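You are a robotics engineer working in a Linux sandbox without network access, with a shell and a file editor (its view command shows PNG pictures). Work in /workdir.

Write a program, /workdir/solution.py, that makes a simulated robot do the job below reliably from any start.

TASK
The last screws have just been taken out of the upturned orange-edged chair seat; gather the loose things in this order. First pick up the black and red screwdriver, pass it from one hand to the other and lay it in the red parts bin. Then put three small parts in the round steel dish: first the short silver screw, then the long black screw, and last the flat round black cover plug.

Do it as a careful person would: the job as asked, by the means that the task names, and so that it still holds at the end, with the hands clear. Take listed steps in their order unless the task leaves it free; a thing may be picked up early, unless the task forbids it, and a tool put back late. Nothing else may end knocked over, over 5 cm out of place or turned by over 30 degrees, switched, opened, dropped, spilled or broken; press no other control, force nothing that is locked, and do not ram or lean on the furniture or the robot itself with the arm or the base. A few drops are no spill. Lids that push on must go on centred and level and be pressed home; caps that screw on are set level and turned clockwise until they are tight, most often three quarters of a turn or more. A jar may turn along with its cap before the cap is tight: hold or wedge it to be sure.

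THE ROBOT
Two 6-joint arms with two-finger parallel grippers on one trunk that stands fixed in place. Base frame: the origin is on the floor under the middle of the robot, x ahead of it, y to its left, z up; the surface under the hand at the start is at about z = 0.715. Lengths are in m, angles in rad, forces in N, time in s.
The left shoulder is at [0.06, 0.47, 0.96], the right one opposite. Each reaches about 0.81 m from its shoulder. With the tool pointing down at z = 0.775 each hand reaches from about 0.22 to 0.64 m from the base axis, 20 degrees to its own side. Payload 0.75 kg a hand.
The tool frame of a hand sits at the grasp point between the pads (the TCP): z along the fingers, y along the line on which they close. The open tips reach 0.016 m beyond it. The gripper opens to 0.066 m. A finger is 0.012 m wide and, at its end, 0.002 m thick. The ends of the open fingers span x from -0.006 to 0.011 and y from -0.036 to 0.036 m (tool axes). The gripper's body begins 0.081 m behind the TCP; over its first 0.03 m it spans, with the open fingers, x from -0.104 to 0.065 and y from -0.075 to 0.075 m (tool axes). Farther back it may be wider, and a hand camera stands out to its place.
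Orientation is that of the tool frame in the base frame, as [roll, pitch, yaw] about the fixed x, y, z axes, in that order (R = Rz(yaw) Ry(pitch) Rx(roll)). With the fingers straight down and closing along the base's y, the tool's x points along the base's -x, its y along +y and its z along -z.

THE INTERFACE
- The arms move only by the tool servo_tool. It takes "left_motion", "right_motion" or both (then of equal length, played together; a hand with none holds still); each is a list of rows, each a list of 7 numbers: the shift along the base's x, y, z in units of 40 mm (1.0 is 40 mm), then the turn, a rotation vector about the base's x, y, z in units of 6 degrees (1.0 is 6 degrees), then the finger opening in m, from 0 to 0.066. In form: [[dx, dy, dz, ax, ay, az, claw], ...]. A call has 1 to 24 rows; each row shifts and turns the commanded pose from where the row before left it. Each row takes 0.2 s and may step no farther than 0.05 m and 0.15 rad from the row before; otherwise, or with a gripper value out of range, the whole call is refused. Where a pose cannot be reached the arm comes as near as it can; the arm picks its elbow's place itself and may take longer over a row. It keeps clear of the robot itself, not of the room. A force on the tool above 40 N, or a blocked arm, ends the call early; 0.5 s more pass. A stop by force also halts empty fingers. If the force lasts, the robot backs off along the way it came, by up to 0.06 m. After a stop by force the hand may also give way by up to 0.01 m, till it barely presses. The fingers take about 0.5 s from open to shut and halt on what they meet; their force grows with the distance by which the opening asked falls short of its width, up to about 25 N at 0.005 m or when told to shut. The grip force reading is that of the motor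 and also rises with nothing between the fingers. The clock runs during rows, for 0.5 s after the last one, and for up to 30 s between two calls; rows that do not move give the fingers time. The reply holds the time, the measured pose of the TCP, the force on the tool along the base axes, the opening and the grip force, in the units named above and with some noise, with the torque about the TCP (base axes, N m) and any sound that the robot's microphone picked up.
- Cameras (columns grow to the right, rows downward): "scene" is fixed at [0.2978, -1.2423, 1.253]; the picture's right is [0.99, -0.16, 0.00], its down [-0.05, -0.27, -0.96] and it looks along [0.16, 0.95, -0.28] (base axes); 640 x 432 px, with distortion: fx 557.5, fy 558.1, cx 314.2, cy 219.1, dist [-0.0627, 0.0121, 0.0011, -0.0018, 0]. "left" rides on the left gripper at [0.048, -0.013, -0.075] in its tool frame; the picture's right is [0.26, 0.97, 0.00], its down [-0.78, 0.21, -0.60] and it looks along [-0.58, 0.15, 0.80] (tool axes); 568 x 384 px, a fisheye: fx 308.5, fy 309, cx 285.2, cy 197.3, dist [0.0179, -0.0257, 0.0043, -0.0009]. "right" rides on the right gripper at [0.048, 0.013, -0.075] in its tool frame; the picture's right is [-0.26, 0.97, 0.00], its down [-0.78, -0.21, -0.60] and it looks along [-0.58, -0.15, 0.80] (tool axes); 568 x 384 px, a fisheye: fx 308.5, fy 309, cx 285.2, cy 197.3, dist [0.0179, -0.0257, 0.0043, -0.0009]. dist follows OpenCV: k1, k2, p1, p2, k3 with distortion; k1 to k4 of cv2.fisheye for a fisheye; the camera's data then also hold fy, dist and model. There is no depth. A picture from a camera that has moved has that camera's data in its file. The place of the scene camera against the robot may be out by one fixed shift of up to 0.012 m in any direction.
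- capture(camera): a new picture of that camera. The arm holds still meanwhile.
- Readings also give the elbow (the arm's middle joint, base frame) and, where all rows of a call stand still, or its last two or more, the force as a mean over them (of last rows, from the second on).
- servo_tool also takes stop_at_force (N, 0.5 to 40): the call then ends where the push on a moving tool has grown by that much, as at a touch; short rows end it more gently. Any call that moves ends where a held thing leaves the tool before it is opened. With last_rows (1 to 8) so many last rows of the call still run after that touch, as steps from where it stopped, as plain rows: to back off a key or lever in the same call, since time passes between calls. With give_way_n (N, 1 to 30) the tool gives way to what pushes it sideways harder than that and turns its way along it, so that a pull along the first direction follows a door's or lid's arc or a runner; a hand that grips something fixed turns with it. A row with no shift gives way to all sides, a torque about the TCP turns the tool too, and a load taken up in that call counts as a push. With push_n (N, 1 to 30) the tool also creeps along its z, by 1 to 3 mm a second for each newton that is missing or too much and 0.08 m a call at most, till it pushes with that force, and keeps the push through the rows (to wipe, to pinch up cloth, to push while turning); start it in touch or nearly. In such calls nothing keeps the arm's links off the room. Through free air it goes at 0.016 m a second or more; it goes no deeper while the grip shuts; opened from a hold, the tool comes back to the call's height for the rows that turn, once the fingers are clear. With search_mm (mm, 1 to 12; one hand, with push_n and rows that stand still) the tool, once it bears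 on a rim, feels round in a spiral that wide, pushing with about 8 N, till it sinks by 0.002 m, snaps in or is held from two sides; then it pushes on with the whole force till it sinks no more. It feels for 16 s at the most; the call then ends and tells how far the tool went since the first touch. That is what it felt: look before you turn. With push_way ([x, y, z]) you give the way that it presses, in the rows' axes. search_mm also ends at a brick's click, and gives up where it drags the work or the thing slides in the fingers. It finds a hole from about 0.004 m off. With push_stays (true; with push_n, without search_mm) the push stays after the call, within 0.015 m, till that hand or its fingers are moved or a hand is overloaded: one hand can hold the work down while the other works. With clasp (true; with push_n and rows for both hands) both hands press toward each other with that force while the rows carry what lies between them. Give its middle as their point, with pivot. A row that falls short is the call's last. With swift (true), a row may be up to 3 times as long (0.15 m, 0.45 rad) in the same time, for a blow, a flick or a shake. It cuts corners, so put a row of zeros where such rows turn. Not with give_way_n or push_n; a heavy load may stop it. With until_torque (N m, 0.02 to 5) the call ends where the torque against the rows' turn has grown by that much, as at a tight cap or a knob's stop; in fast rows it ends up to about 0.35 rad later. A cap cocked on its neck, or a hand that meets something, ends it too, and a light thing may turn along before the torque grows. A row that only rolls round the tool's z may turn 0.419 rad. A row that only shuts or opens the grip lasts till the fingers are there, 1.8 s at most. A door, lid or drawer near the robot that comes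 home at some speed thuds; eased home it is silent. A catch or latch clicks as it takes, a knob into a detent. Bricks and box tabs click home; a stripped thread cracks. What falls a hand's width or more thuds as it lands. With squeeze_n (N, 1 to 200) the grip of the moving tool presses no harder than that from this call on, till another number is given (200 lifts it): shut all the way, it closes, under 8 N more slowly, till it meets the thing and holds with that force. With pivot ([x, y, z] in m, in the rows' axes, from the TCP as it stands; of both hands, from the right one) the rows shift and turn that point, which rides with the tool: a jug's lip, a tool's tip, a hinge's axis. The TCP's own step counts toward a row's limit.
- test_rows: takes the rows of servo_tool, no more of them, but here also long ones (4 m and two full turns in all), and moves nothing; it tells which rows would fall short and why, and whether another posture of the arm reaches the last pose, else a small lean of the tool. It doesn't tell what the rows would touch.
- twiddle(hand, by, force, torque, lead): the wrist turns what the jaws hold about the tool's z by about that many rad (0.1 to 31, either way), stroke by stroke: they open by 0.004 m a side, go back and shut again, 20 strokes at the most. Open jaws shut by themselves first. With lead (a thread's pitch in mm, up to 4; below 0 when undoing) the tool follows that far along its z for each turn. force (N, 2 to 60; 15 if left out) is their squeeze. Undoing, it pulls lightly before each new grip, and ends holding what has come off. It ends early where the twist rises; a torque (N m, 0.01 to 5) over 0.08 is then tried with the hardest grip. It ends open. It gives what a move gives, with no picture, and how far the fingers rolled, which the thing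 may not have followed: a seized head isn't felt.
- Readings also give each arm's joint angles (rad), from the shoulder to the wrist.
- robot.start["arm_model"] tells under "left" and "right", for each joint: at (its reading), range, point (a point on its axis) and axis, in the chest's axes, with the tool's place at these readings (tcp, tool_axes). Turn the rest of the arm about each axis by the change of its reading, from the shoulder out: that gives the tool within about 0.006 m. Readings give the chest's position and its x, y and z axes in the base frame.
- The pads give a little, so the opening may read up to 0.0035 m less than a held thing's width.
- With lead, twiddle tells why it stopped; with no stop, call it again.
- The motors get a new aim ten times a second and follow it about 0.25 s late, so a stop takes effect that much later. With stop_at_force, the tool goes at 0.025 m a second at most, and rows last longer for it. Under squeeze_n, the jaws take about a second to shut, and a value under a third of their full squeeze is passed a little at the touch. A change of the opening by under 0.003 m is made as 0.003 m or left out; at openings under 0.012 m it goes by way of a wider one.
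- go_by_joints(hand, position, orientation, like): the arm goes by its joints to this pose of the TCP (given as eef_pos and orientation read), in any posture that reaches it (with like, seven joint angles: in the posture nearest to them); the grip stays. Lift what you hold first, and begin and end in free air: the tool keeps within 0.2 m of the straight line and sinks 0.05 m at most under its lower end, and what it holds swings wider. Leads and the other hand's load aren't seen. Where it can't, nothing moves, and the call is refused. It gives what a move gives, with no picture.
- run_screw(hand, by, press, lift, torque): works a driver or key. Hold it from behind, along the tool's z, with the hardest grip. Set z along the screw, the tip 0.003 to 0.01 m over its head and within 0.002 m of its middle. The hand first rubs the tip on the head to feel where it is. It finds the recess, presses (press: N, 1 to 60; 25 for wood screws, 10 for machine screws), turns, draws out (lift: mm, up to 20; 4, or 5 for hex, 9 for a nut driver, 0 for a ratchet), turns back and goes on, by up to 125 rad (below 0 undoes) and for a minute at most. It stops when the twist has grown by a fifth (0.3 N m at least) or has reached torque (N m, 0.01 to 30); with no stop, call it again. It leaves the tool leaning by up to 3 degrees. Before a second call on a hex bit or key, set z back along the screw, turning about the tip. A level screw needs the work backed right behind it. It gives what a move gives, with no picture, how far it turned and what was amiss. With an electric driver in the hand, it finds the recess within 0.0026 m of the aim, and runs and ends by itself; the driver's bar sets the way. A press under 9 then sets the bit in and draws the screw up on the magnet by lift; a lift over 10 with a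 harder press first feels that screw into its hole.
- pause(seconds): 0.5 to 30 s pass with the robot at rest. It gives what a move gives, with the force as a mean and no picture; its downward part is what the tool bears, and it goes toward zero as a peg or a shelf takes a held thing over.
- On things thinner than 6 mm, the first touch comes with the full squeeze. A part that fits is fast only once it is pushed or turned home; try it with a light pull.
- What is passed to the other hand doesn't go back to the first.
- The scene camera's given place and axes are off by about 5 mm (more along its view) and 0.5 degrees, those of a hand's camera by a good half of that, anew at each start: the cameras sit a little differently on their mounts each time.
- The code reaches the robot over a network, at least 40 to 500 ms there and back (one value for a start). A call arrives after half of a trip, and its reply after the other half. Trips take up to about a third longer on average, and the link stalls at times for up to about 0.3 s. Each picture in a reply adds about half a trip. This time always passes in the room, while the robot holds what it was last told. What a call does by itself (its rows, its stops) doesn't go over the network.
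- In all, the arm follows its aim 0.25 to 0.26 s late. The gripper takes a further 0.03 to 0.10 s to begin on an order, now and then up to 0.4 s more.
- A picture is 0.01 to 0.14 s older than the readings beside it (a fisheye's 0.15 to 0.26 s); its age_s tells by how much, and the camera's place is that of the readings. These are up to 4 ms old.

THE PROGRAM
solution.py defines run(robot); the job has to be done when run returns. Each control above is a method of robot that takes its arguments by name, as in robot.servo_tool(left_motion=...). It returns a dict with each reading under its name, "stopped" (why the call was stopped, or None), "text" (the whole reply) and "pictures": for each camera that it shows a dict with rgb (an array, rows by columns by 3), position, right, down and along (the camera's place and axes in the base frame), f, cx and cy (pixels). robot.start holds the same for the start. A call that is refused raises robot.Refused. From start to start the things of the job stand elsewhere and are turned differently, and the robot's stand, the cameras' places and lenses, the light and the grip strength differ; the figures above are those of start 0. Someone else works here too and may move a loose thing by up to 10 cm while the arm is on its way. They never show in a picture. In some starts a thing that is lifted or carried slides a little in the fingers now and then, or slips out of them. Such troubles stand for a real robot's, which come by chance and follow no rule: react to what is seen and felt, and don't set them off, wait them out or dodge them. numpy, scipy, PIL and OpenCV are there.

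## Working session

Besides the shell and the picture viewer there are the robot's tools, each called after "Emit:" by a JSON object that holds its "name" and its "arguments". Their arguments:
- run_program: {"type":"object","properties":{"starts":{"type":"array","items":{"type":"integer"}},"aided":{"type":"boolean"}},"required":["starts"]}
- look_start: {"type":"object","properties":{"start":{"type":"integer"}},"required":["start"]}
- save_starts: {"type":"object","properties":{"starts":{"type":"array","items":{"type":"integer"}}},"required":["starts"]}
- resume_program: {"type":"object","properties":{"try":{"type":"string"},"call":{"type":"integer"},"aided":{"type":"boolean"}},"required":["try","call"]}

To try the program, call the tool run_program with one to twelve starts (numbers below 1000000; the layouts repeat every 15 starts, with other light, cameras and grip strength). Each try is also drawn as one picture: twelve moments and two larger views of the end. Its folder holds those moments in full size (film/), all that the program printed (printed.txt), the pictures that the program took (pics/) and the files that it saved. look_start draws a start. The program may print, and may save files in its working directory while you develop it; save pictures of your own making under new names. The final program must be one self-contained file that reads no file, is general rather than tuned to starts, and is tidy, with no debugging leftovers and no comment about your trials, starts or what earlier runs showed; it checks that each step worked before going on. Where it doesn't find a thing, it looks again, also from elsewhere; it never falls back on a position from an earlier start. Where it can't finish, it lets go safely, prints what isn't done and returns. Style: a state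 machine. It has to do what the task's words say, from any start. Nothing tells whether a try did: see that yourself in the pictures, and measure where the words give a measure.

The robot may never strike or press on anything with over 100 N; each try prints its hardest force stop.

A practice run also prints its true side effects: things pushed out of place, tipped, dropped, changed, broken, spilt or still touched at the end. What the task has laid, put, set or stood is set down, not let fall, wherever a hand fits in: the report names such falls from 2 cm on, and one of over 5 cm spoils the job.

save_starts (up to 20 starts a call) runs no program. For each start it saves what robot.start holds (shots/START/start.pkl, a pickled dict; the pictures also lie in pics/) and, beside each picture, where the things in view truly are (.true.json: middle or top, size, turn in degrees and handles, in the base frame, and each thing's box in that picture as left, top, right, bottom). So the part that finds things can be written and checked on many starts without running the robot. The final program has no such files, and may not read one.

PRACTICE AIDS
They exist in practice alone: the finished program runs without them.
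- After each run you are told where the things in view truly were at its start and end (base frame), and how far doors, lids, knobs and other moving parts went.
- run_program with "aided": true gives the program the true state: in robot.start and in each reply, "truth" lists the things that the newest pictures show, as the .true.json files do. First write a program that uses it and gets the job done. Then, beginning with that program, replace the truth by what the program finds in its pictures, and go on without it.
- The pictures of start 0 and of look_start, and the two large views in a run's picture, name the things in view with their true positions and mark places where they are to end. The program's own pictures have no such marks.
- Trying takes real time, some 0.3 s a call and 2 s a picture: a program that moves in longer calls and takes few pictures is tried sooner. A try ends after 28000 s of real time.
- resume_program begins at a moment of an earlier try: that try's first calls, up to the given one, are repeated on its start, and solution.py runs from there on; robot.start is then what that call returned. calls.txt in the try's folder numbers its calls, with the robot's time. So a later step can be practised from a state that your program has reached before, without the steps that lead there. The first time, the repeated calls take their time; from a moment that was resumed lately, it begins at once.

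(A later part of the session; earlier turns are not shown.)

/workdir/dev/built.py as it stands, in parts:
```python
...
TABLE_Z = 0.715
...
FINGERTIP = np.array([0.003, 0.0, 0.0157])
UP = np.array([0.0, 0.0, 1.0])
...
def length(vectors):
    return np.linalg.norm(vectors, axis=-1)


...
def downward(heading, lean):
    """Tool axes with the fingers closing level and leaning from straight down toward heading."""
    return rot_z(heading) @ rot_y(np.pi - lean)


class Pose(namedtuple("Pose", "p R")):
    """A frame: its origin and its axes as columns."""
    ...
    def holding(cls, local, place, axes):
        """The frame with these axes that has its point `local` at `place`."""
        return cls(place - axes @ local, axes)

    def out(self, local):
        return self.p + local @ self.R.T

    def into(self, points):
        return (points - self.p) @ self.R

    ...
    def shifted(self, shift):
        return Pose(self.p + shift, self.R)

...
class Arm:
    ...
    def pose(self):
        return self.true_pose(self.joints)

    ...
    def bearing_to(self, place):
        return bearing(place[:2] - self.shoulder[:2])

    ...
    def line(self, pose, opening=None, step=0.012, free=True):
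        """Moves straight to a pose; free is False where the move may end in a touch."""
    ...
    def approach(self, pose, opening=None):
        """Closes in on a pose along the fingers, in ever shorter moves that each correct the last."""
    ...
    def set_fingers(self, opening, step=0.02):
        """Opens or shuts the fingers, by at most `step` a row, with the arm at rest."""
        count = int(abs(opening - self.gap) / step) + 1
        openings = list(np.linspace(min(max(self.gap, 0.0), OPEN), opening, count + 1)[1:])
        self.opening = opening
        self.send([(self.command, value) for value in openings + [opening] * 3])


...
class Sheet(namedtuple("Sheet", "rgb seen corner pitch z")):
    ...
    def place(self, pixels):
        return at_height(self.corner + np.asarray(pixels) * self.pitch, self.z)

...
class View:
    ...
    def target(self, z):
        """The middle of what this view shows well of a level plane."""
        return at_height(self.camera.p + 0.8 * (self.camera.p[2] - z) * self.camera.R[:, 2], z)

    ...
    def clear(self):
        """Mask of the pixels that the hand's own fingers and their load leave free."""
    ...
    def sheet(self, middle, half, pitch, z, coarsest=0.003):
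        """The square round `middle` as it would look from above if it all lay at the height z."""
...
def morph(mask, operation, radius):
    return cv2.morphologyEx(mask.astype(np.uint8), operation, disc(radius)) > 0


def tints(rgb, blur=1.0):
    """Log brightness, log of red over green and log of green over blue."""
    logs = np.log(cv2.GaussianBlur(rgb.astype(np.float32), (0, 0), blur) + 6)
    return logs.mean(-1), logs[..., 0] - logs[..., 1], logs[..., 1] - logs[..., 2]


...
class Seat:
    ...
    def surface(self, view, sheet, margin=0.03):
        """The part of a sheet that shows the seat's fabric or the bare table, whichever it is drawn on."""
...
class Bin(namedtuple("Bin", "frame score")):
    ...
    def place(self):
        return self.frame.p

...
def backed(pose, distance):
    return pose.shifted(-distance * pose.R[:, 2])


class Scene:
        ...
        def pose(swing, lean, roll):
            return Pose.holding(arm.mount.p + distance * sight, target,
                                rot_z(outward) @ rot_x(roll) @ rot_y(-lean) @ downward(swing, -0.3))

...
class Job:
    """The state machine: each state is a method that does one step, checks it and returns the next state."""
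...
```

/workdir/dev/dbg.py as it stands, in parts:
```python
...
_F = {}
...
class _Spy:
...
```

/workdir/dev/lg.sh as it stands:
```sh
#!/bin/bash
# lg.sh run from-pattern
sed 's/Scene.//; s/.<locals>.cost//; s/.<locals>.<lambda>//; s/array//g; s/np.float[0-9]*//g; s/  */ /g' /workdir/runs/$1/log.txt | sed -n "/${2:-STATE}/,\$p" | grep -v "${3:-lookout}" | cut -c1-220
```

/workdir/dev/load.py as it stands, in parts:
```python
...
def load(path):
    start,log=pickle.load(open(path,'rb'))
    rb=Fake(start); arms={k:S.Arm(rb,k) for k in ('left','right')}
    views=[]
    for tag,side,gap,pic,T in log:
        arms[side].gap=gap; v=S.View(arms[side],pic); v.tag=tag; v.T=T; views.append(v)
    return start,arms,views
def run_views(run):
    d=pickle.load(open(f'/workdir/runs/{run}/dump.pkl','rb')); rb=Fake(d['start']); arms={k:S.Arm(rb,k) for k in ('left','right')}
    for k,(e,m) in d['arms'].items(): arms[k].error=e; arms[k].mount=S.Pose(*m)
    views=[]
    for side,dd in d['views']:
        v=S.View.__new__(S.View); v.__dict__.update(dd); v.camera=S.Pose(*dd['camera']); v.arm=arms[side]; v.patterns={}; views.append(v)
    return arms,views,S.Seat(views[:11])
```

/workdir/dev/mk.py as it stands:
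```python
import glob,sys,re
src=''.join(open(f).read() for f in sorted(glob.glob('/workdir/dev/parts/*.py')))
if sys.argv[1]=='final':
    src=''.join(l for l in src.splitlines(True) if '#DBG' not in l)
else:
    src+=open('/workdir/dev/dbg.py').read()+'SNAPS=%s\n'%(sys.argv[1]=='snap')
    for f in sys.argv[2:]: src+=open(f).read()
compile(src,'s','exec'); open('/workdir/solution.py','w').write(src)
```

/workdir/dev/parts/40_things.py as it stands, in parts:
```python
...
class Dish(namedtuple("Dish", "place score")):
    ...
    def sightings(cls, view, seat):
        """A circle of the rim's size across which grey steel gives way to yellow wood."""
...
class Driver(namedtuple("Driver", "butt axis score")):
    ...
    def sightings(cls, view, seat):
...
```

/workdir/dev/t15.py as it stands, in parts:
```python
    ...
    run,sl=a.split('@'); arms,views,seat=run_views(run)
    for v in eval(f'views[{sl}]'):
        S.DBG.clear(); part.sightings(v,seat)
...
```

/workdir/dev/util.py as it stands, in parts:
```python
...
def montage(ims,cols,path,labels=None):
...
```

```bash
cd /workdir/dev && cat util.py t8.py t10.py x1.py; ls /workdir/runs; ./lg.sh 015_start9 "STATE find_part" | head -120
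```

```text
import numpy as np, cv2, pickle
from PIL import Image
def montage(ims,cols,path,labels=None):
    h=max(i.shape[0] for i in ims); w=max(i.shape[1] for i in ims)
    rows=(len(ims)+cols-1)//cols
    M=np.zeros((rows*h,cols*w,3),np.uint8)
    for k,i in enumerate(ims):
        if i.ndim==2: i=np.dstack([i]*3)
        i=np.ascontiguousarray(i).copy()
        if labels: cv2.putText(i,str(labels[k]),(3,14),0,0.45,(0,255,255),1)
        M[k//cols*h:k//cols*h+i.shape[0],k%cols*w:k%cols*w+i.shape[1]]=i
    Image.fromarray(M).save(path)
from scipy.spatial.transform import Rotation as Rot
def camR(p): 
    M=np.array([p['right'],p['down'],p['along']]).T
    u,s,v=np.linalg.svd(M); return u@v
def proj_c(p,X):
    X=np.atleast_2d(X); d=p['dist']
    if p['model']=='fisheye':
        r=np.hypot(X[:,0],X[:,1])+1e-12; t=np.arctan2(r,X[:,2]); td=t*(1+d[0]*t**2+d[1]*t**4+d[2]*t**6+d[3]*t**8)
        x=X[:,0]*td/r; y=X[:,1]*td/r
    else:
        a=X[:,0]/X[:,2]; b=X[:,1]/X[:,2]; r2=a*a+b*b; k=1+d[0]*r2+d[1]*r2**2+d[4]*r2**3
        x=a*k+2*d[2]*a*b+d[3]*(r2+2*a*a); y=b*k+d[2]*(r2+2*b*b)+2*d[3]*a*b
    return np.c_[p['f']*x+p['cx'],p['fy']*y+p['cy']]
def proj(p,X): return proj_c(p,(np.atleast_2d(X)-p['position'])@camR(p))
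def rays_c(p,U):
    U=np.atleast_2d(U).astype(float); x=(U[:,0]-p['cx'])/p['f']; y=(U[:,1]-p['cy'])/p['fy']; d=p['dist']
    td=np.hypot(x,y)+1e-12; t=td.copy()
    for _ in range(12): t=td/(1+d[0]*t**2+d[1]*t**4+d[2]*t**6+d[3]*t**8)
    return np.c_[x/td*np.sin(t),y/td*np.sin(t),np.cos(t)]
def on_plane(p,U,z):
    D=rays_c(p,U)@camR(p).T; return p['position']+D*((z-p['position'][2])/D[:,2])[:,None]
from load import *
np.set_printoptions(precision=1)
for s in (1,5,6,9,12,3):
    start,arms,views,seat=pickle.load(open('/workdir/dev/cal_%s.pkl'%s,'rb'))
    T=views[-1].T
    for nm,vs in (('survey',views[:11]),('one',[v for v in views if v.tag=='parts bin'])):
        t=time.time(); b=S.Bin.find(vs,seat)
        print(s,'bin',nm,b and ((b.place-T['parts bin']['centre'])[:2]*1000,round(np.degrees(S.wrap(S.bearing(b.frame.R[:,0])-np.radians(T['parts bin']['yaw']))),1),round(b.score,2)),round(time.time()-t,1))
    t=time.time()
    print('  dish',' '.join(f"{k}:{(d.place-v.T['parts dish']['centre'])[:2]*1000}{d.score:.2f}" for k,v in enumerate(views) for d in S.Dish.sightings(v,seat)),round((time.time()-t)/len(views),2))
    t=time.time(); D=T['cross-head screwdriver']
    if 0: print('  drv',' '.join(f"{k}:{(d.place-D['centre'])[:2]*1000}{np.degrees(S.wrap(S.bearing(d.axis)-np.radians(D['yaw']))):.0f},{d.score:.2f}" for k,v in enumerate(views) for d in S.Driver.sightings(v,seat)),round((time.time()-t)/len(views),2))
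from load import *
np.set_printoptions(precision=1)
ims=[];lab=[]
for part,name in ((S.SHORT_SCREW,'short screw'),(S.LONG_SCREW,'long screw'),(S.PLUG,'cover plug')):
  good=[];bad=[]; t=time.time(); n=0
  for s in (1,5,6,9,12,3):
    start,arms,views,seat=pickle.load(open('/workdir/dev/cal_%s.pkl'%s,'rb'))
    row=[]
    for k,v in enumerate(views):
        c=np.array(views[-1].T[name]['centre'] if name not in v.T else v.T[name]['centre'])
        if part is S.LONG_SCREW: c[0]-=0.01
        S.DBG.clear(); part.sightings(v,seat); n+=1
        for f,im,w,tint in S.DBG:
            e=(f.place-c)[:2]*1000
            (good if S.length(e)<16 else bad).append((f.score,s,k,im,w,tint,f))
            if S.length(e)<16: row.append(f"{k}:{e[0]:.0f},{e[1]:.0f}|{'UD'[int(f.axis[2]<0)] if abs(f.axis[2])>.9 else round(np.degrees(S.bearing(f.axis)))}|{f.score*100:.0f}")
    print(name,s,' '.join(row))
  print('time',(time.time()-t)/n,'tints',np.percentile([g[5] for g in good],[0,10,50,90,100],axis=0).T.round(2).tolist())
  bad.sort(key=lambda b:-b[0]); print('bad>0.6',sum(b[0]>0.6 for b in bad))
  pickle.dump((good,bad),open(f'/workdir/dev/gb_{name[:2]}.pkl','wb'))
  bad=[b for b in bad if b[0]>0.55]; bad=bad[::len(bad)//45+1]; 
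  for b in bad:
      im=np.hstack([b[3],np.dstack([(b[4]*255).astype(np.uint8)]*3)]); cv2.putText(im,'%.2f %.2f %.2f'%tuple(b[5]),(2,80),0,0.4,(255,255,0),1)
      ims.append(im); lab.append(f'{b[1]}.{b[2]} {b[0]:.2f}')
  while len(ims)%9: ims.append(ims[-1]*0); lab.append('')
montage(ims,9,'/workdir/dev/m.png',lab)
def run(robot):
    _F.clear()
    robot.start['pictures']={k:robot.capture(camera=k)['pictures'][k] for k in ('left','right')}
    job=Job(_Spy(robot)); a=job.left
    a.error=np.array([ -5. , 2. , -3.5, 0. , 30.3, -63.8, 3.6, -1.7, -0.7, 1.7, -0.3, 1. , 1.4])/1000
    def tr():
        return [t for t in robot.capture(camera='scene')['truth'] if 'driver' in t['name']][0]
    for s in (0.045,0.032,0.018,0.095,0.11,0.121,0.135):
      try:
        T=tr(); h=np.radians(T['yaw']); d=Driver.lying(*(np.array(T['centre'][:2])-0.05*np.array([np.cos(h),np.sin(h)])),h,SEAT_Z)
        p=d.at(s); pose=Pose.holding(FINGERTIP-(p[2]-SEAT_Z-0.003)*UP,p,downward(h+np.pi,0.2))
        a.follow(a.swing_path(a.joints,a.joints_for(backed(pose,0.06))),0.06); a.learn_bias(); a.approach(pose); a.set_fingers(0,0.006); g=a.gap
        held=d.between_fingers(a.pose)
        a.line(pose.shifted(0.07*UP)); T1=tr(); e1=np.array(T1['centre'])-held.carried(a.pose).place
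        a.line(pose.shifted([0,0.08,0.07]),step=0.025); a.line(pose.shifted(0.07*UP),step=0.025); robot.pause(seconds=25); T2=tr(); e2=np.array(T2['centre'])-held.carried(a.pose).place
        print(s,'gap',g,a.gap,(e1*1000).round(),T1['tilt'],(e2*1000).round(),T2['tilt'],T2['foot_top_z'])
        a.line(pose.shifted(0.02*UP)); a.line(pose.shifted(0.002*UP),free=False); a.set_fingers(0.05,0.006); a.line(backed(pose,0.06))
      except Trouble as e:
        print(s,e); a.set_fingers(0.06); a.line(backed(pose,0.06))
002_start0
003_start1
004_start7
005_start14
005_start9
006_start1
006_start12
006_start3
006_start5
006_start6
006_start9
007_start0
007_start13
008_start0
008_start13
009_start13
010_start13
011_start13
012_start1
013_start1
013_start9
014_start1
014_start9
015_start1
015_start9
[82 247] STATE find_part
[84 252] sight [(([ 0.488 , -0.0552, 0.809 ]), ([-0., -0., -1.]), (0.68)), (([0.4479, 0.0035, 0.809 ]), ([-0., -0., -1.]), (0.92))]
[86 255] sight [(([0.4481, 0.0035, 0.809 ]), ([-0., -0., -1.]), (0.93))]
[86 255] STATE pick_part
[86 255] cheapest pinch 0.03 [-0.04 0.177] 336
[88 258] shift [ 0.4717 -0.1313 0. ] 1
[89 260] approach 0.03 [-1.6 -0.6 -1.4]
[90 262] approach 0.01 [-0.3 1. 3.9]
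[91 264] approach 0.0 [-0. -0.3 -1.8]
[92 264] SNAP pre-pinch tcp [0.4497 0.0043 0.815 ] gap 0.0382 true [([0.45, 0.003, 0.802], -90.0, 0, [0.795, 0.81])] believed (([0.451 , 0.0058, 0.812 ]), -132, -1)
[93 268] gap right 0.0122
[95 270] SNAP lifted tcp [ 0.4466 -0. 0.8656] gap 0.0122 true [([0.447, -0.001, 0.854], -90.0, 1, [0.846, 0.862])] believed 
[95 270] STATE lay_part
[97 274] dish [Dish(place=([ 0.3986, -0.3396, 0.717 ]), score=0.5304142236709595)]
[97 274] cheapest dish_pose 0.01 [ 0. -0.617 0.022 -0.11 ] 672
[99 278] dish []
[99 278] cheapest dish_pose 0.01 [ 0. -0.461 0.013 -0.11 ] 672
[103 286] release err [ 0.1174 -0.6659 0.5953]
[104 286] SNAP pre-release tcp [ 0.402 -0.3392 0.739 ] gap 0.0108 true [([0.401, -0.34, 0.729], -113.0, 4, [0.721, 0.737])] believed 
[106 290] STATE check_part
[108 293] STATE find_part
[110 297] sight [(([ 0.4583, -0.1178, 0.8019]), ([ 0.98, 0. , -0.2 ]), (0.94))]
[112 300] sight [(([ 0.4583, -0.1179, 0.8019]), ([ 0.98, 0. , -0.2 ]), (0.94))]
[112 300] STATE pick_part
[112 300] cheapest pinch 0.03 [-0.706 -0.001] 252
[114 304] shift [0.4108 0.5326 0. ] 1
[115 307] approach 0.03 [ 0.3 -0.4 5.7]
[116 309] approach 0.01 [-0.2 1.5 1.7]
[117 311] approach 0.0 [-0.9 0.3 -0.8]
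[118 311] SNAP pre-pinch tcp [ 0.4609 -0.1171 0.8119] gap 0.0378 true [([0.469, -0.117, 0.8], -90.0, 78, [0.79, 0.809])] believed 
[119 314] gap right 0.013
[121 316] SNAP lifted tcp [ 0.4611 -0.1182 0.8588] gap 0.013 true [([0.47, -0.118, 0.847], -89.0, 77, [0.838, 0.857])] believed 
[121 316] STATE lay_part
[123 320] dish [Dish(place=([ 0.3982, -0.3408, 0.717 ]), score=0.5388039946556091)]
[123 320] cheapest dish_pose 0.0 [ 0.001 -0.792 -0.01 0.001] 560
[125 323] dish []
[125 323] cheapest dish_pose 0.0 [ 0.001 -0.792 -0.01 0.001] 560
[129 332] release err [ 0.5333 1.3819 -0.1694]
[130 332] SNAP pre-release tcp [ 0.4005 -0.3396 0.7349] gap 0.013 true [([0.41, -0.336, 0.726], -70.0, 84, [0.718, 0.734])] believed 
[132 336] STATE check_part
[134 339] STATE find_part
[136 342] sight [(([ 0.2811, -0.248 , 0.7162]), ([0., 0., 1.]), (0.96))]
[138 346] sight [(([ 0.281 , -0.2477, 0.7162]), ([0., 0., 1.]), (0.93))]
[138 346] STATE pick_part
[138 346] cheapest pinch 0.0 [-0.013 -0.02 ] 308
[140 349] shift [ 0.0991 -0.492 0. ] 1
[141 351] approach 0.03 [2. 1.9 6.8]
[142 354] approach 0.01 [-1. -2.2 -2.2]
[143 355] approach 0.0 [0.4 0.8 2. ]
[144 357] approach + [1.7 1.5 0.2]
[145 358] approach + [-0.3 -0.7 -0.5]
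[146 358] SNAP pre-pinch tcp [ 0.2832 -0.2466 0.7322] gap 0.0382 true [([0.284, -0.248, 0.719], 73.0, 0, [0.715, 0.724])] believed 
[147 361] gap right 0.0205
[149 364] SNAP lifted tcp [ 0.2814 -0.2487 0.7821] gap 0.0205 true [([0.283, -0.249, 0.77], 72.0, 1, [0.765, 0.774])] believed 
[149 364] STATE lay_part
[151 367] dish []
[153 369] dish []
[155 373] dish []
[157 377] dish [Dish(place=([ 0.394 , -0.3352, 0.717 ]), score=0.4516600966453552)]
[157 377] cheapest dish_pose 0.0 [ 0.002 -2.861 -0.02 0.009] 448
[158 382] !! stopped in row 12 (right hand): the held thing left the tool; the commanded pose is now the measured one ["right joints allow a turn about the tool's z of: [2.967, -2.967]", 'heard: thud', 'stopped in row 12
[158 382] TROUBLE the right arm stopped short (stopped in row 12 (right hand): the held thing left the tool; the commanded pose is now the measured one)
[158 382] STATE recover
[162 390] STATE find_part
[164 393] sight []
[166 396] sight []
[168 399] sight []
[170 404] sight []
[172 408] sight []
[174 413] sight []
[176 416] sight []
[178 421] sight []
[180 424] sight []
[182 430] sight []
[184 434] sight []
[187 443] sight []
[190 452] sight []
[193 460] sight []
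[196 470] sight []
[199 480] sight []
[201 483] sight [(([0.6949, 0.4561, 0.7228]), ([-0., -0., -1.]), (0.8))]
[203 488] sight [(([0.2254, 0.3353, 0.7228]), ([-0., -0., -1.]), (0.73))]
[205 492] sight []
[207 495] sight []
[209 498] sight [(([0.6948, 0.5399, 0.7228]), ([-0., -0., -1.]), (0.72))]
[209 498] TROUBLE the cover plug is not in sight
[209 498] STATE recover
[212 506] STATE find_part
[215 514] sight []
[217 517] sight []
[219 521] sight []
[221 526] sight []
[223 529] sight []
[225 535] sight []
[227 538] sight []
[229 542] sight []
[231 546] sight []
[233 551] sight []
[235 555] sight []
[238 564] sight []
[241 573] sight []
[244 582] sight []
[247 592] sight []
[250 602] sight []
[252 605] sight [(([0.6954, 0.4604, 0.7228]), ([-0., -0., -1.]), (0.81))]
[254 609] sight []
[256 614] sight [(([0.2256, 0.3367, 0.7228]), ([-0., -0., -1.]), (0.73))]
[258 618] sight []
[260 622] sight []
[262 625] sight []
[262 625] TROUBLE the cover plug is not in sight
[262 625] STATE finish
[263 630] END cpu 153 [([ 12.9, 1.1, 0.2, -39.5, 9.6, -0.1, -0.6, 0.2, -0.1, 3.4, 0.4, 0.5, -4. ]), ([ 6.2, 1.4, -4.7, -24.6, 29. , -16.8, 0.6, -0.2, -1.2, 3.3, -1.5, 2.5, -2.3])]
```

```bash
cd /workdir/dev && export OMP_NUM_THREADS=1 && cat > t17.py <<'E'
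from load import *
ims=[];lab=[]
for a in sys.argv[1:]:
    run,sl=a.split('@'); arms,views,seat=run_views(run)
    best=max((d for v in views[:11] for d in S.Dish.sightings(v,seat)),key=S.merit)
    for v in eval(f'views[{sl}]'):
        sh=v.sheet(best.place,0.09,0.001,S.Dish.TOP,coarsest=0.003)
        if sh.seen.mean()<0.3: continue
        l,r,y=S.tints(sh.rgb,1.3)
        d=S.Dish.sightings(v,seat)
        ims.append(np.hstack([sh.rgb*sh.seen[...,None],np.dstack([np.clip(y*500+30,0,255)*sh.seen]*3).astype(np.uint8)])); lab.append('%s %d %s'%(run[-2:],views.index(v),d and round(d[0].score,2)))
montage(ims,4,'m.png',lab)
E
python t17.py 015_start9@:36 015_start1@:30
```

```text
(no output)
```

View /workdir/dev/m.png

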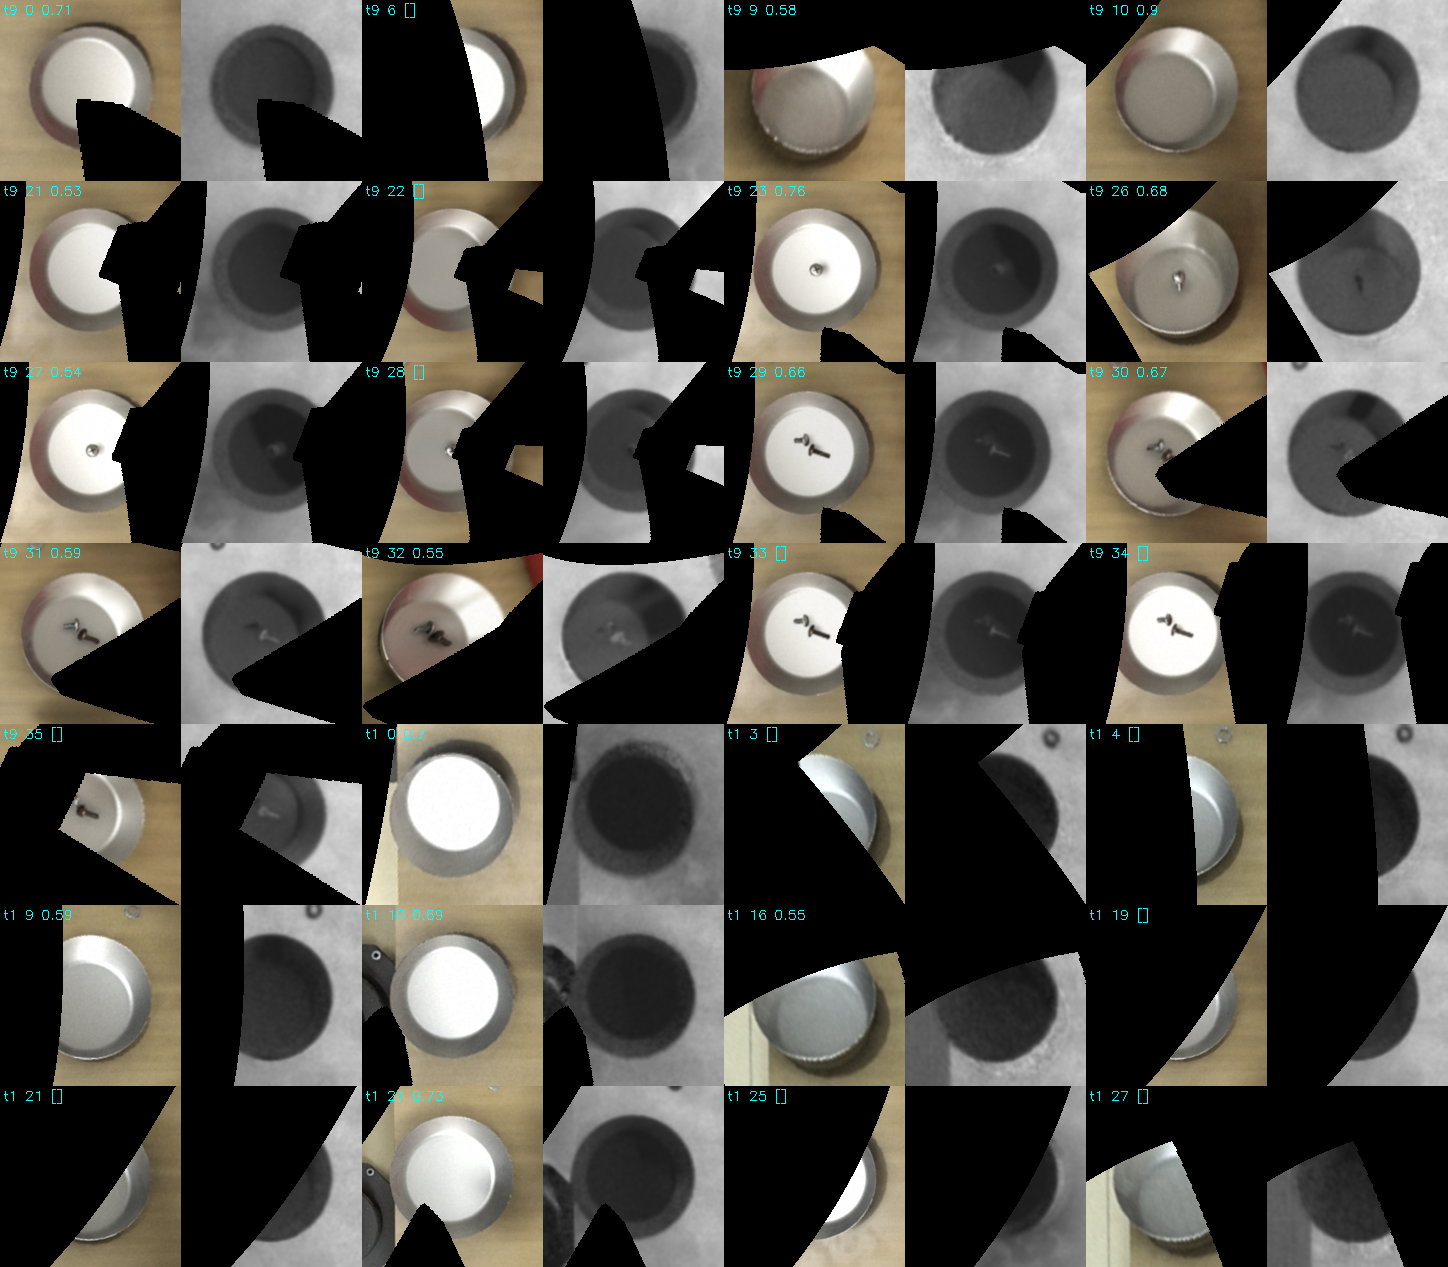

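```bash
cd /workdir/dev && export OMP_NUM_THREADS=1 && cat > t18.py <<'E'
from load import *
from built import *
def peaks(view,seat):
    cls=Dish
    sheet = view.sheet(view.target(TABLE_Z), 0.36, 0.0015, cls.TOP, coarsest=0.004)
    _, red, yellow = tints(sheet.rgb, 1.3)
    seen = morph(sheet.seen & seat.surface(view, sheet, 0.0) & (red < 0.6), cv2.MORPH_ERODE, 2)
    slopes = np.dstack(np.gradient(yellow))
    slopes *= (seen / np.hypot(length(slopes), 0.012))[..., None]
    offsets = np.dstack(np.mgrid[-45:46, -45:46]) * sheet.pitch
    ring = np.exp(-((length(offsets) - cls.RIM) / sheet.pitch) ** 2); ring/=ring.sum()
    scores = sum(cv2.filter2D(slopes[..., k], -1, ring * offsets[..., k] / cls.RIM,borderType=cv2.BORDER_CONSTANT) for k in (0, 1))
    share=cv2.filter2D(seen*1.0,-1,ring,borderType=cv2.BORDER_CONSTANT)
    return sheet,scores/(share*0.85+0.15),share
sets=[]
for run in ('015_start9','015_start1','014_start9','014_start1','011_start13'):
    try: arms,views,seat=run_views(run); sets.append((run,views,seat))
    except Exception as e: print(run,e)
for s in (5,6,12,3):
    start,arms,views,seat=pickle.load(open('/workdir/dev/cal_%s.pkl'%s,'rb')); sets.append((s,views,seat))
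for name,views,seat in sets:
    best=max((d for v in views[:11] for d in S.Dish.sightings(v,seat)),key=S.merit)
    T=[];F=[]
    for k,v in enumerate(views):
        sh,sc,share=peaks(v,seat)
        P=sh.place(np.dstack(np.meshgrid(*[np.arange(len(sc))]*2)))
        near=length((P-best.place)[...,:2])<0.025
        if near.any():
            i=np.unravel_index(np.argmax(np.where(near,sc,-1)),sc.shape)
            if share[i]>0.2: T.append(f'{k}:{sc[i]:.2f}/{share[i]:.1f}')
        i=np.unravel_index(np.argmax(np.where(near,-1,sc)),sc.shape); F.append((round(sc[i],2),k,round(share[i],1),tuple(P[i][:2].round(2))))
    print(name,best.place,' '.join(T)); print('   F',str(sorted(F)[-4:]).replace('np.float64',''))
E
python t18.py
cat > x4.py <<'E'
def run(robot):
    _F.clear()
    robot.start['pictures']={k:robot.capture(camera=k)['pictures'][k] for k in ('left','right')}
    job=Job(_Spy(robot)); a=job.right
    a.error=np.array([ 6.2, 1.4, -4.7, -24.6, 29. , -16.8, 0.6, -0.2, -1.2, 3.3, -1.5, 2.5, -2.3])/1000
    def tr():
        return [t for t in robot.capture(camera='scene')['truth'] if 'cover plug' in t['name']][0]
    a.opening=0.038
    a.line(backed(a.pose,0.06))
    for tips,sq in ((0.0045,200),(0.0045,8),(0.0015,200),(0.0015,8),(0.0,200),(0.003,200)):
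      try:
        T=tr(); p=np.array([*T['centre'][:2],TABLE_Z+tips]); p[0]-=0.003; pose=Pose.holding(FINGERTIP,p,downward(a.bearing_to(p),0.0))
        robot.servo_tool(right_motion=[[0,0,0,0,0,0,0.038]],squeeze_n=sq)
        a.line(backed(pose,0.06),0.038); a.approach(pose); z=a.pose.out(FINGERTIP)[2]-TABLE_Z; a.set_fingers(0,0.006); g=[a.gap]
        a.line(pose.shifted(0.02*UP)); T1=tr(); e1=a.pose.into(np.array(T1['centre']))
        for k in range(3):
            a.line(pose.shifted([0,0.06,0.025]),step=0.03); a.line(pose.shifted(0.02*UP),step=0.03); robot.pause(seconds=10); g.append(a.gap)
        T2=tr(); e2=a.pose.into(np.array(T2['centre']))
        print(tips,sq,'z',round(z*1000,1),'gap',g,(e1*1000).round(1),T1['tilt'],(e2*1000).round(1),T2['tilt'],T2['foot_top_z'])
        a.line(pose.shifted(0.008*UP)); a.line(pose.shifted(0.001*UP),free=False); a.set_fingers(0.038,0.006); a.line(backed(pose,0.06))
      except Trouble as e:
        print(tips,sq,round(z*1000,1),g,e); a.set_fingers(0.038); a.line(backed(pose,0.06))
E
python mk.py log x4.py; sed -n 144,149p ../runs/015_start9/calls.txt | cut -c1-150
```

```text
011_start13 [Errno 2] No such file or directory: '/workdir/runs/011_start13/dump.pkl'
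015_start9 [ 0.3975 -0.3381  0.717 ] 0:0.89/0.8 6:0.74/0.4 9:0.86/0.6 10:0.92/1.0 21:0.77/0.7 22:0.79/0.4 23:0.85/0.9 24:0.64/0.2 25:0.62/0.2 26:0.88/0.8 27:0.76/0.7 28:0.81/0.5 29:0.82/0.8 30:0.88/0.8 31:0.88/0.6 32:0.85/0.6 33:0.71/0.6 34:0.74/0.6 35:0.66/0.2 36:0.81/0.5 37:0.88/0.8 38:0.91/1.0 39:0.94/1.0 40:0.80/0.5 41:0.81/0.7 58:0.88/0.8 59:0.91/1.0 60:0.95/1.0 61:0.80/0.5 62:0.81/0.7
   F [((0.52), 63, (0.5), ((0.16), (-0.01))), ((0.53), 76, (0.3), ((0.6), (0.48))), ((0.53), 77, (0.4), ((0.69), (0.48))), ((0.55), 42, (0.5), ((0.17), (-0.01)))]
015_start1 [ 0.293  -0.1618  0.717 ] 0:0.76/1.0 3:0.76/0.4 4:0.80/0.4 9:0.87/0.7 10:0.76/0.9 16:0.80/0.7 19:0.74/0.3 21:0.77/0.4 24:0.85/0.9 25:0.66/0.3 27:0.67/0.5 32:0.53/0.2 33:0.60/0.2 43:0.75/0.3 45:0.78/0.4 48:0.85/0.9 49:0.66/0.3 52:0.64/0.7 53:0.60/0.4 54:0.73/0.9 58:0.64/0.7 59:0.48/0.5 60:0.66/0.3 61:0.75/0.3 62:0.55/0.3 64:0.76/0.4 79:0.67/0.7 80:0.73/0.6 81:0.69/0.8 82:0.80/0.4 83:0.64/0.2 84:0.65/0.2 85:0.72/0.3 88:0.83/0.9 89:0.70/0.5 90:0.60/0.3 95:0.40/0.2 97:0.62/0.2 105:0.79/0.4 106:0.69/0.3 107:0.66/0.2 108:0.65/0.2 111:0.81/0.9 112:0.66/0.4 113:0.60/0.3 118:0.41/0.3 120:0.64/0.3 128:0.79/0.4 129:0.68/0.3 130:0.70/0.3 131:0.62/0.2 134:0.84/0.9 135:0.69/0.4 136:0.61/0.3 141:0.41/0.3 143:0.63/0.2
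   F [((0.53), 118, (0.2), ((0.53), (-0.5))), ((0.53), 130, (0.4), ((0.17), (-0.02))), ((0.59), 21, (0.4), ((0.17), (-0.02))), ((0.59), 45, (0.4), ((0.17), (-0.02)))]
014_start9 [ 0.3966 -0.3386  0.717 ] 0:0.89/0.8 6:0.74/0.4 9:0.86/0.6 10:0.93/1.0
   F [((0.44), 6, (0.7), ((0.57), (-0.65))), ((0.47), 2, (0.4), ((0.62), (0.47))), ((0.47), 7, (0.1), ((0.62), (-0.31))), ((0.48), 0, (0.4), ((0.71), (-0.66)))]
014_start1 [ 0.2944 -0.1604  0.717 ] 0:0.77/1.0 3:0.76/0.4 4:0.80/0.4 9:0.87/0.6 10:0.75/1.0 16:0.81/0.7 19:0.69/0.3 20:0.76/0.4 22:0.82/0.9 24:0.67/0.3 25:0.73/0.5 29:0.53/0.2 30:0.59/0.2
   F [((0.52), 1, (0.2), ((0.8), (0.56))), ((0.53), 20, (0.5), ((0.17), (-0.01))), ((0.54), 19, (0.5), ((0.2), (-0.02))), ((0.54), 38, (0.2), ((0.96), (-0.62)))]
5 [ 0.3427 -0.2599  0.717 ] 0:0.84/0.8 3:0.62/0.2 9:0.88/0.8 10:0.95/1.0 12:0.89/0.8 13:0.86/0.7 14:0.79/0.4 17:0.89/0.7 18:0.76/0.4 19:0.65/0.3 26:0.73/0.3 27:0.63/0.2
   F [((0.47), 5, (0.2), ((0.76), (0.42))), ((0.48), 0, (0.4), ((0.65), (-0.64))), ((0.49), 12, (0.2), ((0.7), (-0.4))), ((0.49), 23, (0.2), ((0.57), (0.43)))]
6 [ 0.4662 -0.164   0.717 ] 3:0.91/1.0 4:0.84/0.7 5:0.89/0.8 6:0.81/0.6 7:0.80/0.5 8:0.78/0.4 9:0.85/0.6 10:0.84/0.5 12:0.90/0.7 13:0.88/0.6 14:0.90/0.7 15:0.72/0.3 17:0.90/0.8 18:0.85/0.5 19:0.78/0.4 20:0.85/0.6 21:0.85/0.6 22:0.85/0.5 23:0.69/0.3
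   F [((0.45), 0, (0.4), ((0.71), (-0.68))), ((0.45), 6, (0.2), ((0.66), (-0.33))), ((0.46), 28, (0.2), ((0.94), (0.49))), ((0.48), 11, (0.2), ((0.9), (-0.24)))]
12 [ 0.3908 -0.2092  0.717 ] 0:0.78/0.5 3:0.85/0.6 4:0.81/0.5 5:0.73/0.3 6:0.63/0.3 9:0.92/1.0 10:0.91/0.8 12:0.92/0.8 13:0.89/0.6 14:0.64/0.2 17:0.91/0.8 18:0.84/0.6 19:0.79/0.4 24:0.61/0.2
   F [((0.5), 28, (0.2), ((0.15), (0.07))), ((0.53), 31, (0.3), ((0.88), (0.31))), ((0.54), 0, (0.3), ((0.6), (-0.59))), ((0.58), 30, (0.2), ((0.92), (0.47)))]
3 [ 0.4216 -0.1752  0.717 ] 0:0.72/0.4 3:0.86/0.7 4:0.86/0.7 5:0.73/0.5 6:0.72/0.4 7:0.61/0.2 9:0.93/1.0 10:0.90/0.8 12:0.91/0.8 13:0.88/0.6 14:0.86/0.6 15:0.77/0.4 16:0.73/0.3 17:0.87/0.6 18:0.73/0.3 23:0.74/0.3 24:0.69/0.3 25:0.63/0.2
   F [((0.47), 0, (0.2), ((0.72), (-0.69))), ((0.49), 17, (0.4), ((0.55), (-0.56))), ((0.49), 29, (0.2), ((0.93), (0.25))), ((0.52), 30, (0.3), ((0.96), (0.25)))]
144 356.7 s servo_tool
145 358.1 s servo_tool
146 358.2 s capture
147 361.4 s servo_tool
148 363.6 s servo_tool
149 363.7 s capture
```

Emit:
{"name": "resume_program", "arguments": {"try": "015_start9", "call": 140, "aided": true}}

```text
start 9: the program ran to its end; ended at 691 s after 133 calls; force stops 0; side effects: none; picture: runs/016_start9/film.png
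truly, at the start (base frame, m): cross-head screwdriver middle [0.616, 0.071, 0.808], turned -172.0 degrees; parts bin middle [0.603, -0.369, 0.777], turned 163.0 degrees; short screw middle [0.45, 0.003, 0.802], turned -90.0 degrees; parts dish middle [0.4, -0.338, 0.727], turned -59.0 degrees; long screw middle [0.469, -0.117, 0.8], turned -90.0 degrees; cover plug middle [0.284, -0.248, 0.719], turned 73.0 degrees; front left wheel pair middle [0.4, 0.918, 0.964], turned to 0.0 degrees (shut 0.0, open 360.0); castor middle [0.423, 0.934, 0.965], turned -70.0 degrees; front right castor hole middle [0.637, 0.903, 0.981], turned to 0.0 degrees (shut 0.0, open 360.0)
truly, at the end (base frame, m): cross-head screwdriver middle [0.618, -0.353, 0.761], turned 70.0 degrees; parts bin middle [0.603, -0.369, 0.778], turned 163.0 degrees; short screw middle [0.385, -0.35, 0.724], turned -74.0 degrees; parts dish middle [0.392, -0.336, 0.727], turned -59.0 degrees; long screw middle [0.405, -0.336, 0.724], turned -74.0 degrees; cover plug middle [0.279, -0.189, 0.719], turned 6.0 degrees; washer middle [0.35, -0.447, 0.716], turned -90.0 degrees; chair seat middle [0.634, 0.013, 0.763], turned -90.0 degrees
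truly, parts that move: front left wheel pair turns from 0 (shut) to 360 (open) degrees: 0 at the start, 0 to 0 on the way, 0 at the end; front right castor hole turns from 0 (shut) to 360 (open) degrees: 0 at the start, 0 to 0 on the way, 0 at the end; tilt tension knob turns from 0 (shut) to 720 (open) degrees: 0 at the start, 0 to 0 on the way, 0 at the end; swivel seat turns from 0 (shut) to 360 (open) degrees: 0 at the start, 0 to 0 on the way, 0 at the end
0.0045 200 z 4.1 gap [0.0148, 0.0148, 0.0148, 0.0148] [ 2.  -1.5 15.1] 1 [ 3.4 -1.9 14.9] 1 [0.732, 0.741]
0.0045 8 z 5.0 gap [0.0151, 0.0151, 0.0151, 0.0151] [ 2.5 -1.7 16.3] 0 [ 2.  -1.8 14.6] 1 [0.733, 0.742]
0.0015 200 1.0 [0.0205] the right arm stopped short (stopped in row 6 (right hand): the held thing left the tool; the commanded pose is now the measured one)
0.0015 8 z 0.6 gap [0.0212, 0.0212, 0.0212, 0.0212] [-0.4 -1.4 11.3] 180 [-0.7 -2.2 10.3] 180 [0.732, 0.741]
0.0 200 z -0.1 gap [0.0205, 0.0205, 0.0205, 0.0205] [-0.7 -1.4 11.1] 180 [ 0.3 -1.8 10.1] 180 [0.73, 0.739]
0.003 200 z 2.6 gap [0.0205, 0.0205, 0.0205, 0.0205] [ 2.6 -2.  13.6] 179 [ 3.5 -2.4 13.2] 179 [0.731, 0.74]
```

```bash
cd /workdir/dev && export OMP_NUM_THREADS=1 && ./lg.sh 015_start1 "STATE find_part" "lookout\|approach\|dish \|sight \[\]" | head -70 | cut -c1-170; cat > t19.py <<'E'
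from load import *
# t19.py run x y z [slice]
run=sys.argv[1]; p=np.array([float(a) for a in sys.argv[2:5]]); arms,views,seat=run_views(run)
ims=[];lab=[]
for v in eval('views[%s]'%(sys.argv[5] if len(sys.argv)>5 else ':')):
    sh=v.sheet(p,0.045,0.0005,p[2],coarsest=0.002)
    if sh.seen[60:120,60:120].mean()>0.5: ims.append(sh.rgb*sh.seen[...,None]); lab.append(str(views.index(v)))
montage(ims[:32],8,'m.png',lab)
E
```

```text
[66 209] STATE find_part
[69 217] sight [(([0.447 , 0.1854, 0.797 ]), ([0., 0., 1.]), (0.97))]
[71 220] sight [(([0.4467, 0.1873, 0.809 ]), ([-0., -0., -1.]), (0.94))]
[71 220] STATE pick_part
[71 220] cheapest pinch 75.46 [0. 0.72] 728
[71 220] cheapest pinch 0.0 [-0.03 0.007] 196
[73 224] shift [-0.1113 -0.1737 0. ] 1
[78 232] SNAP pre-pinch tcp [0.4499 0.1846 0.8157] gap 0.0381 true [([0.45, 0.191, 0.802], -90.0, 0, [0.795, 0.81])] believed (([0.4523, 0.1827, 0.8133]), 142, 6)
[79 235] gap left 0.0124
[81 237] SNAP lifted tcp [0.448 0.1876 0.8633] gap 0.0124 true [([0.448, 0.194, 0.85], -89.0, 2, [0.842, 0.858])] believed 
[81 237] STATE bring_nearer
[81 237] cheapest relay_pose 0.01 [ 0.316 -0.014 -0.009 0.085] 1008
[85 247] release err [ 0.6212 -0.1642 0.8258]
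[86 247] SNAP pre-release tcp [ 0.3181 -0.0173 0.7391] gap 0.0124 true [([0.323, -0.01, 0.725], -114.0, 5, [0.716, 0.733])] believed 
[88 252] STATE find_part
[92 264] sight [(([ 0.3187, -0.0148, 0.729 ]), ([-0., -0., -1.]), (0.84))]
[94 266] sight [(([ 0.3188, -0.0158, 0.729 ]), ([-0., -0., -1.]), (0.76))]
[96 270] sight [(([ 0.3177, -0.0149, 0.729 ]), ([-0., -0., -1.]), (0.81))]
[98 272] sight [(([ 0.3238, -0.0176, 0.7212]), ([-0.73, 0.61, -0.29]), (0.74))]
[109 295] sight [(([ 0.3226, -0.0142, 0.7212]), ([-0.83, -0.48, -0.29]), (0.82))]
[112 304] sight [(([ 0.3241, -0.015 , 0.7212]), ([-0.94, -0.17, -0.29]), (0.74))]
[149 404] TROUBLE the short silver screw is not in sight
[149 404] STATE recover
[150 406] STATE find_part
[153 415] sight [(([ 0.3175, -0.0156, 0.729 ]), ([-0., -0., -1.]), (0.89))]
[155 418] sight [(([ 0.3165, -0.0134, 0.7212]), ([ 0.9 , -0.33, -0.29]), (0.79))]
[157 422] sight [(([ 0.3176, -0.015 , 0.729 ]), ([-0., -0., -1.]), (0.84))]
[159 425] sight [(([ 0.3233, -0.018 , 0.7212]), ([-0.61, 0.73, -0.29]), (0.75))]
[165 436] sight [(([ 0.3235, -0.0187, 0.7212]), ([-0.83, 0.48, -0.29]), (0.83))]
[167 440] sight [(([ 0.3234, -0.0187, 0.7212]), ([-0.61, 0.73, -0.29]), (0.83))]
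[167 440] STATE pick_part
[167 440] cheapest pinch 0.07 [1.206 0.002] 336
[169 446] shift [-2.1883 0.0128 0. ] 1
[173 453] SNAP pre-pinch tcp [ 0.3184 -0.0161 0.732 ] gap 0.0381 true [([0.323, -0.01, 0.723], -114.0, 0, [0.715, 0.731])] believed 
[174 460] gap right 0.0105
[176 463] SNAP lifted tcp [ 0.3196 -0.0162 0.7822] gap 0.0105 true [([0.324, -0.011, 0.773], -114.0, 4, [0.765, 0.782])] believed 
[176 463] STATE lay_part
[178 467] cheapest dish_pose 0.0 [ 0. 2.074 0.001 -0.002] 448
[180 471] cheapest dish_pose 0.0 [ 0. 2.074 0.001 -0.002] 448
[184 479] release err [-0.0424 -0.2477 -0.1614]
[185 479] SNAP pre-release tcp [ 0.2947 -0.1572 0.7355] gap 0.0105 true [([0.301, -0.152, 0.727], 170.0, 3, [0.719, 0.735])] believed 
[187 484] STATE check_part
[189 487] STATE find_part
[191 490] sight [(([0.4569, 0.0647, 0.8019]), ([ 0.98, 0. , -0.2 ]), (0.96))]
[193 494] sight [(([0.4567, 0.0645, 0.8019]), ([ 0.98, 0. , -0.2 ]), (0.93))]
[193 494] STATE pick_part
[193 494] cheapest pinch 0.75 [-0.73 0.655] 308
[195 499] shift [-1.5138 0.6667 0. ] 1
[199 506] SNAP pre-pinch tcp [0.4487 0.0648 0.8146] gap 0.0381 true [([0.469, 0.071, 0.8], -90.0, 78, [0.79, 0.809])] believed 
[200 509] gap right 0.0121
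[202 511] SNAP lifted tcp [0.4323 0.058 0.8578] gap 0.0121 true [([0.453, 0.065, 0.844], -96.0, 78, [0.834, 0.853])] believed 
[202 511] STATE lay_part
[242 597] STATE recover
[245 608] STATE lay_part
[247 612] cheapest dish_pose 0.02 [ 0.003 -1.138 0.598 0.015] 952
[250 621] cheapest dish_pose 0.02 [ 0. -2.787 0.596 0.015] 952
[254 630] release err [ 1.3406 -0.7239 -0.1191]
[255 630] SNAP pre-release tcp [ 0.2932 -0.1682 0.7374] gap 0.0025 true [([0.31, -0.149, 0.726], -100.0, 90, [0.719, 0.733])] believed 
[257 635] STATE check_part
[260 642] STATE find_part
[262 646] sight [(([0.2446, 0.0072, 0.7162]), ([0., 0., 1.]), (0.98))]
[266 653] sight [(([0.2448, 0.0073, 0.7162]), ([0., 0., 1.]), (0.93))]
[308 772] sight [(([ 0.7503, -0.4651, 0.7162]), ([0., 0., 1.]), (0.7))]
[320 810] sight [(([ 0.7513, -0.4652, 0.7162]), ([0., 0., 1.]), (0.69))]
[320 810] TROUBLE the cover plug is not in sight
[320 810] STATE recover
[323 819] STATE find_part
[326 826] sight [(([0.2445, 0.0071, 0.7162]), ([0., 0., 1.]), (0.98))]
[330 833] sight [(([0.2441, 0.0074, 0.7162]), ([0., 0., 1.]), (0.97))]
[372 954] sight [(([ 0.7498, -0.4647, 0.7162]), ([0., 0., 1.]), (0.69))]
```

```bash
cd /workdir/dev && export OMP_NUM_THREADS=1 && python t19.py 015_start1 0.3177 -0.015 0.725 20:60 && cp m.png z.png && python t19.py 015_start1 0.2446 0.007 0.72 && python - <<'E'
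from PIL import Image
import numpy as np
a=np.array(Image.open('/workdir/dev/z.png'));b=np.array(Image.open('/workdir/dev/m.png'))
Image.fromarray(np.vstack([a,b])).save('/workdir/dev/m.png')
E
```

```text
(no output)
```

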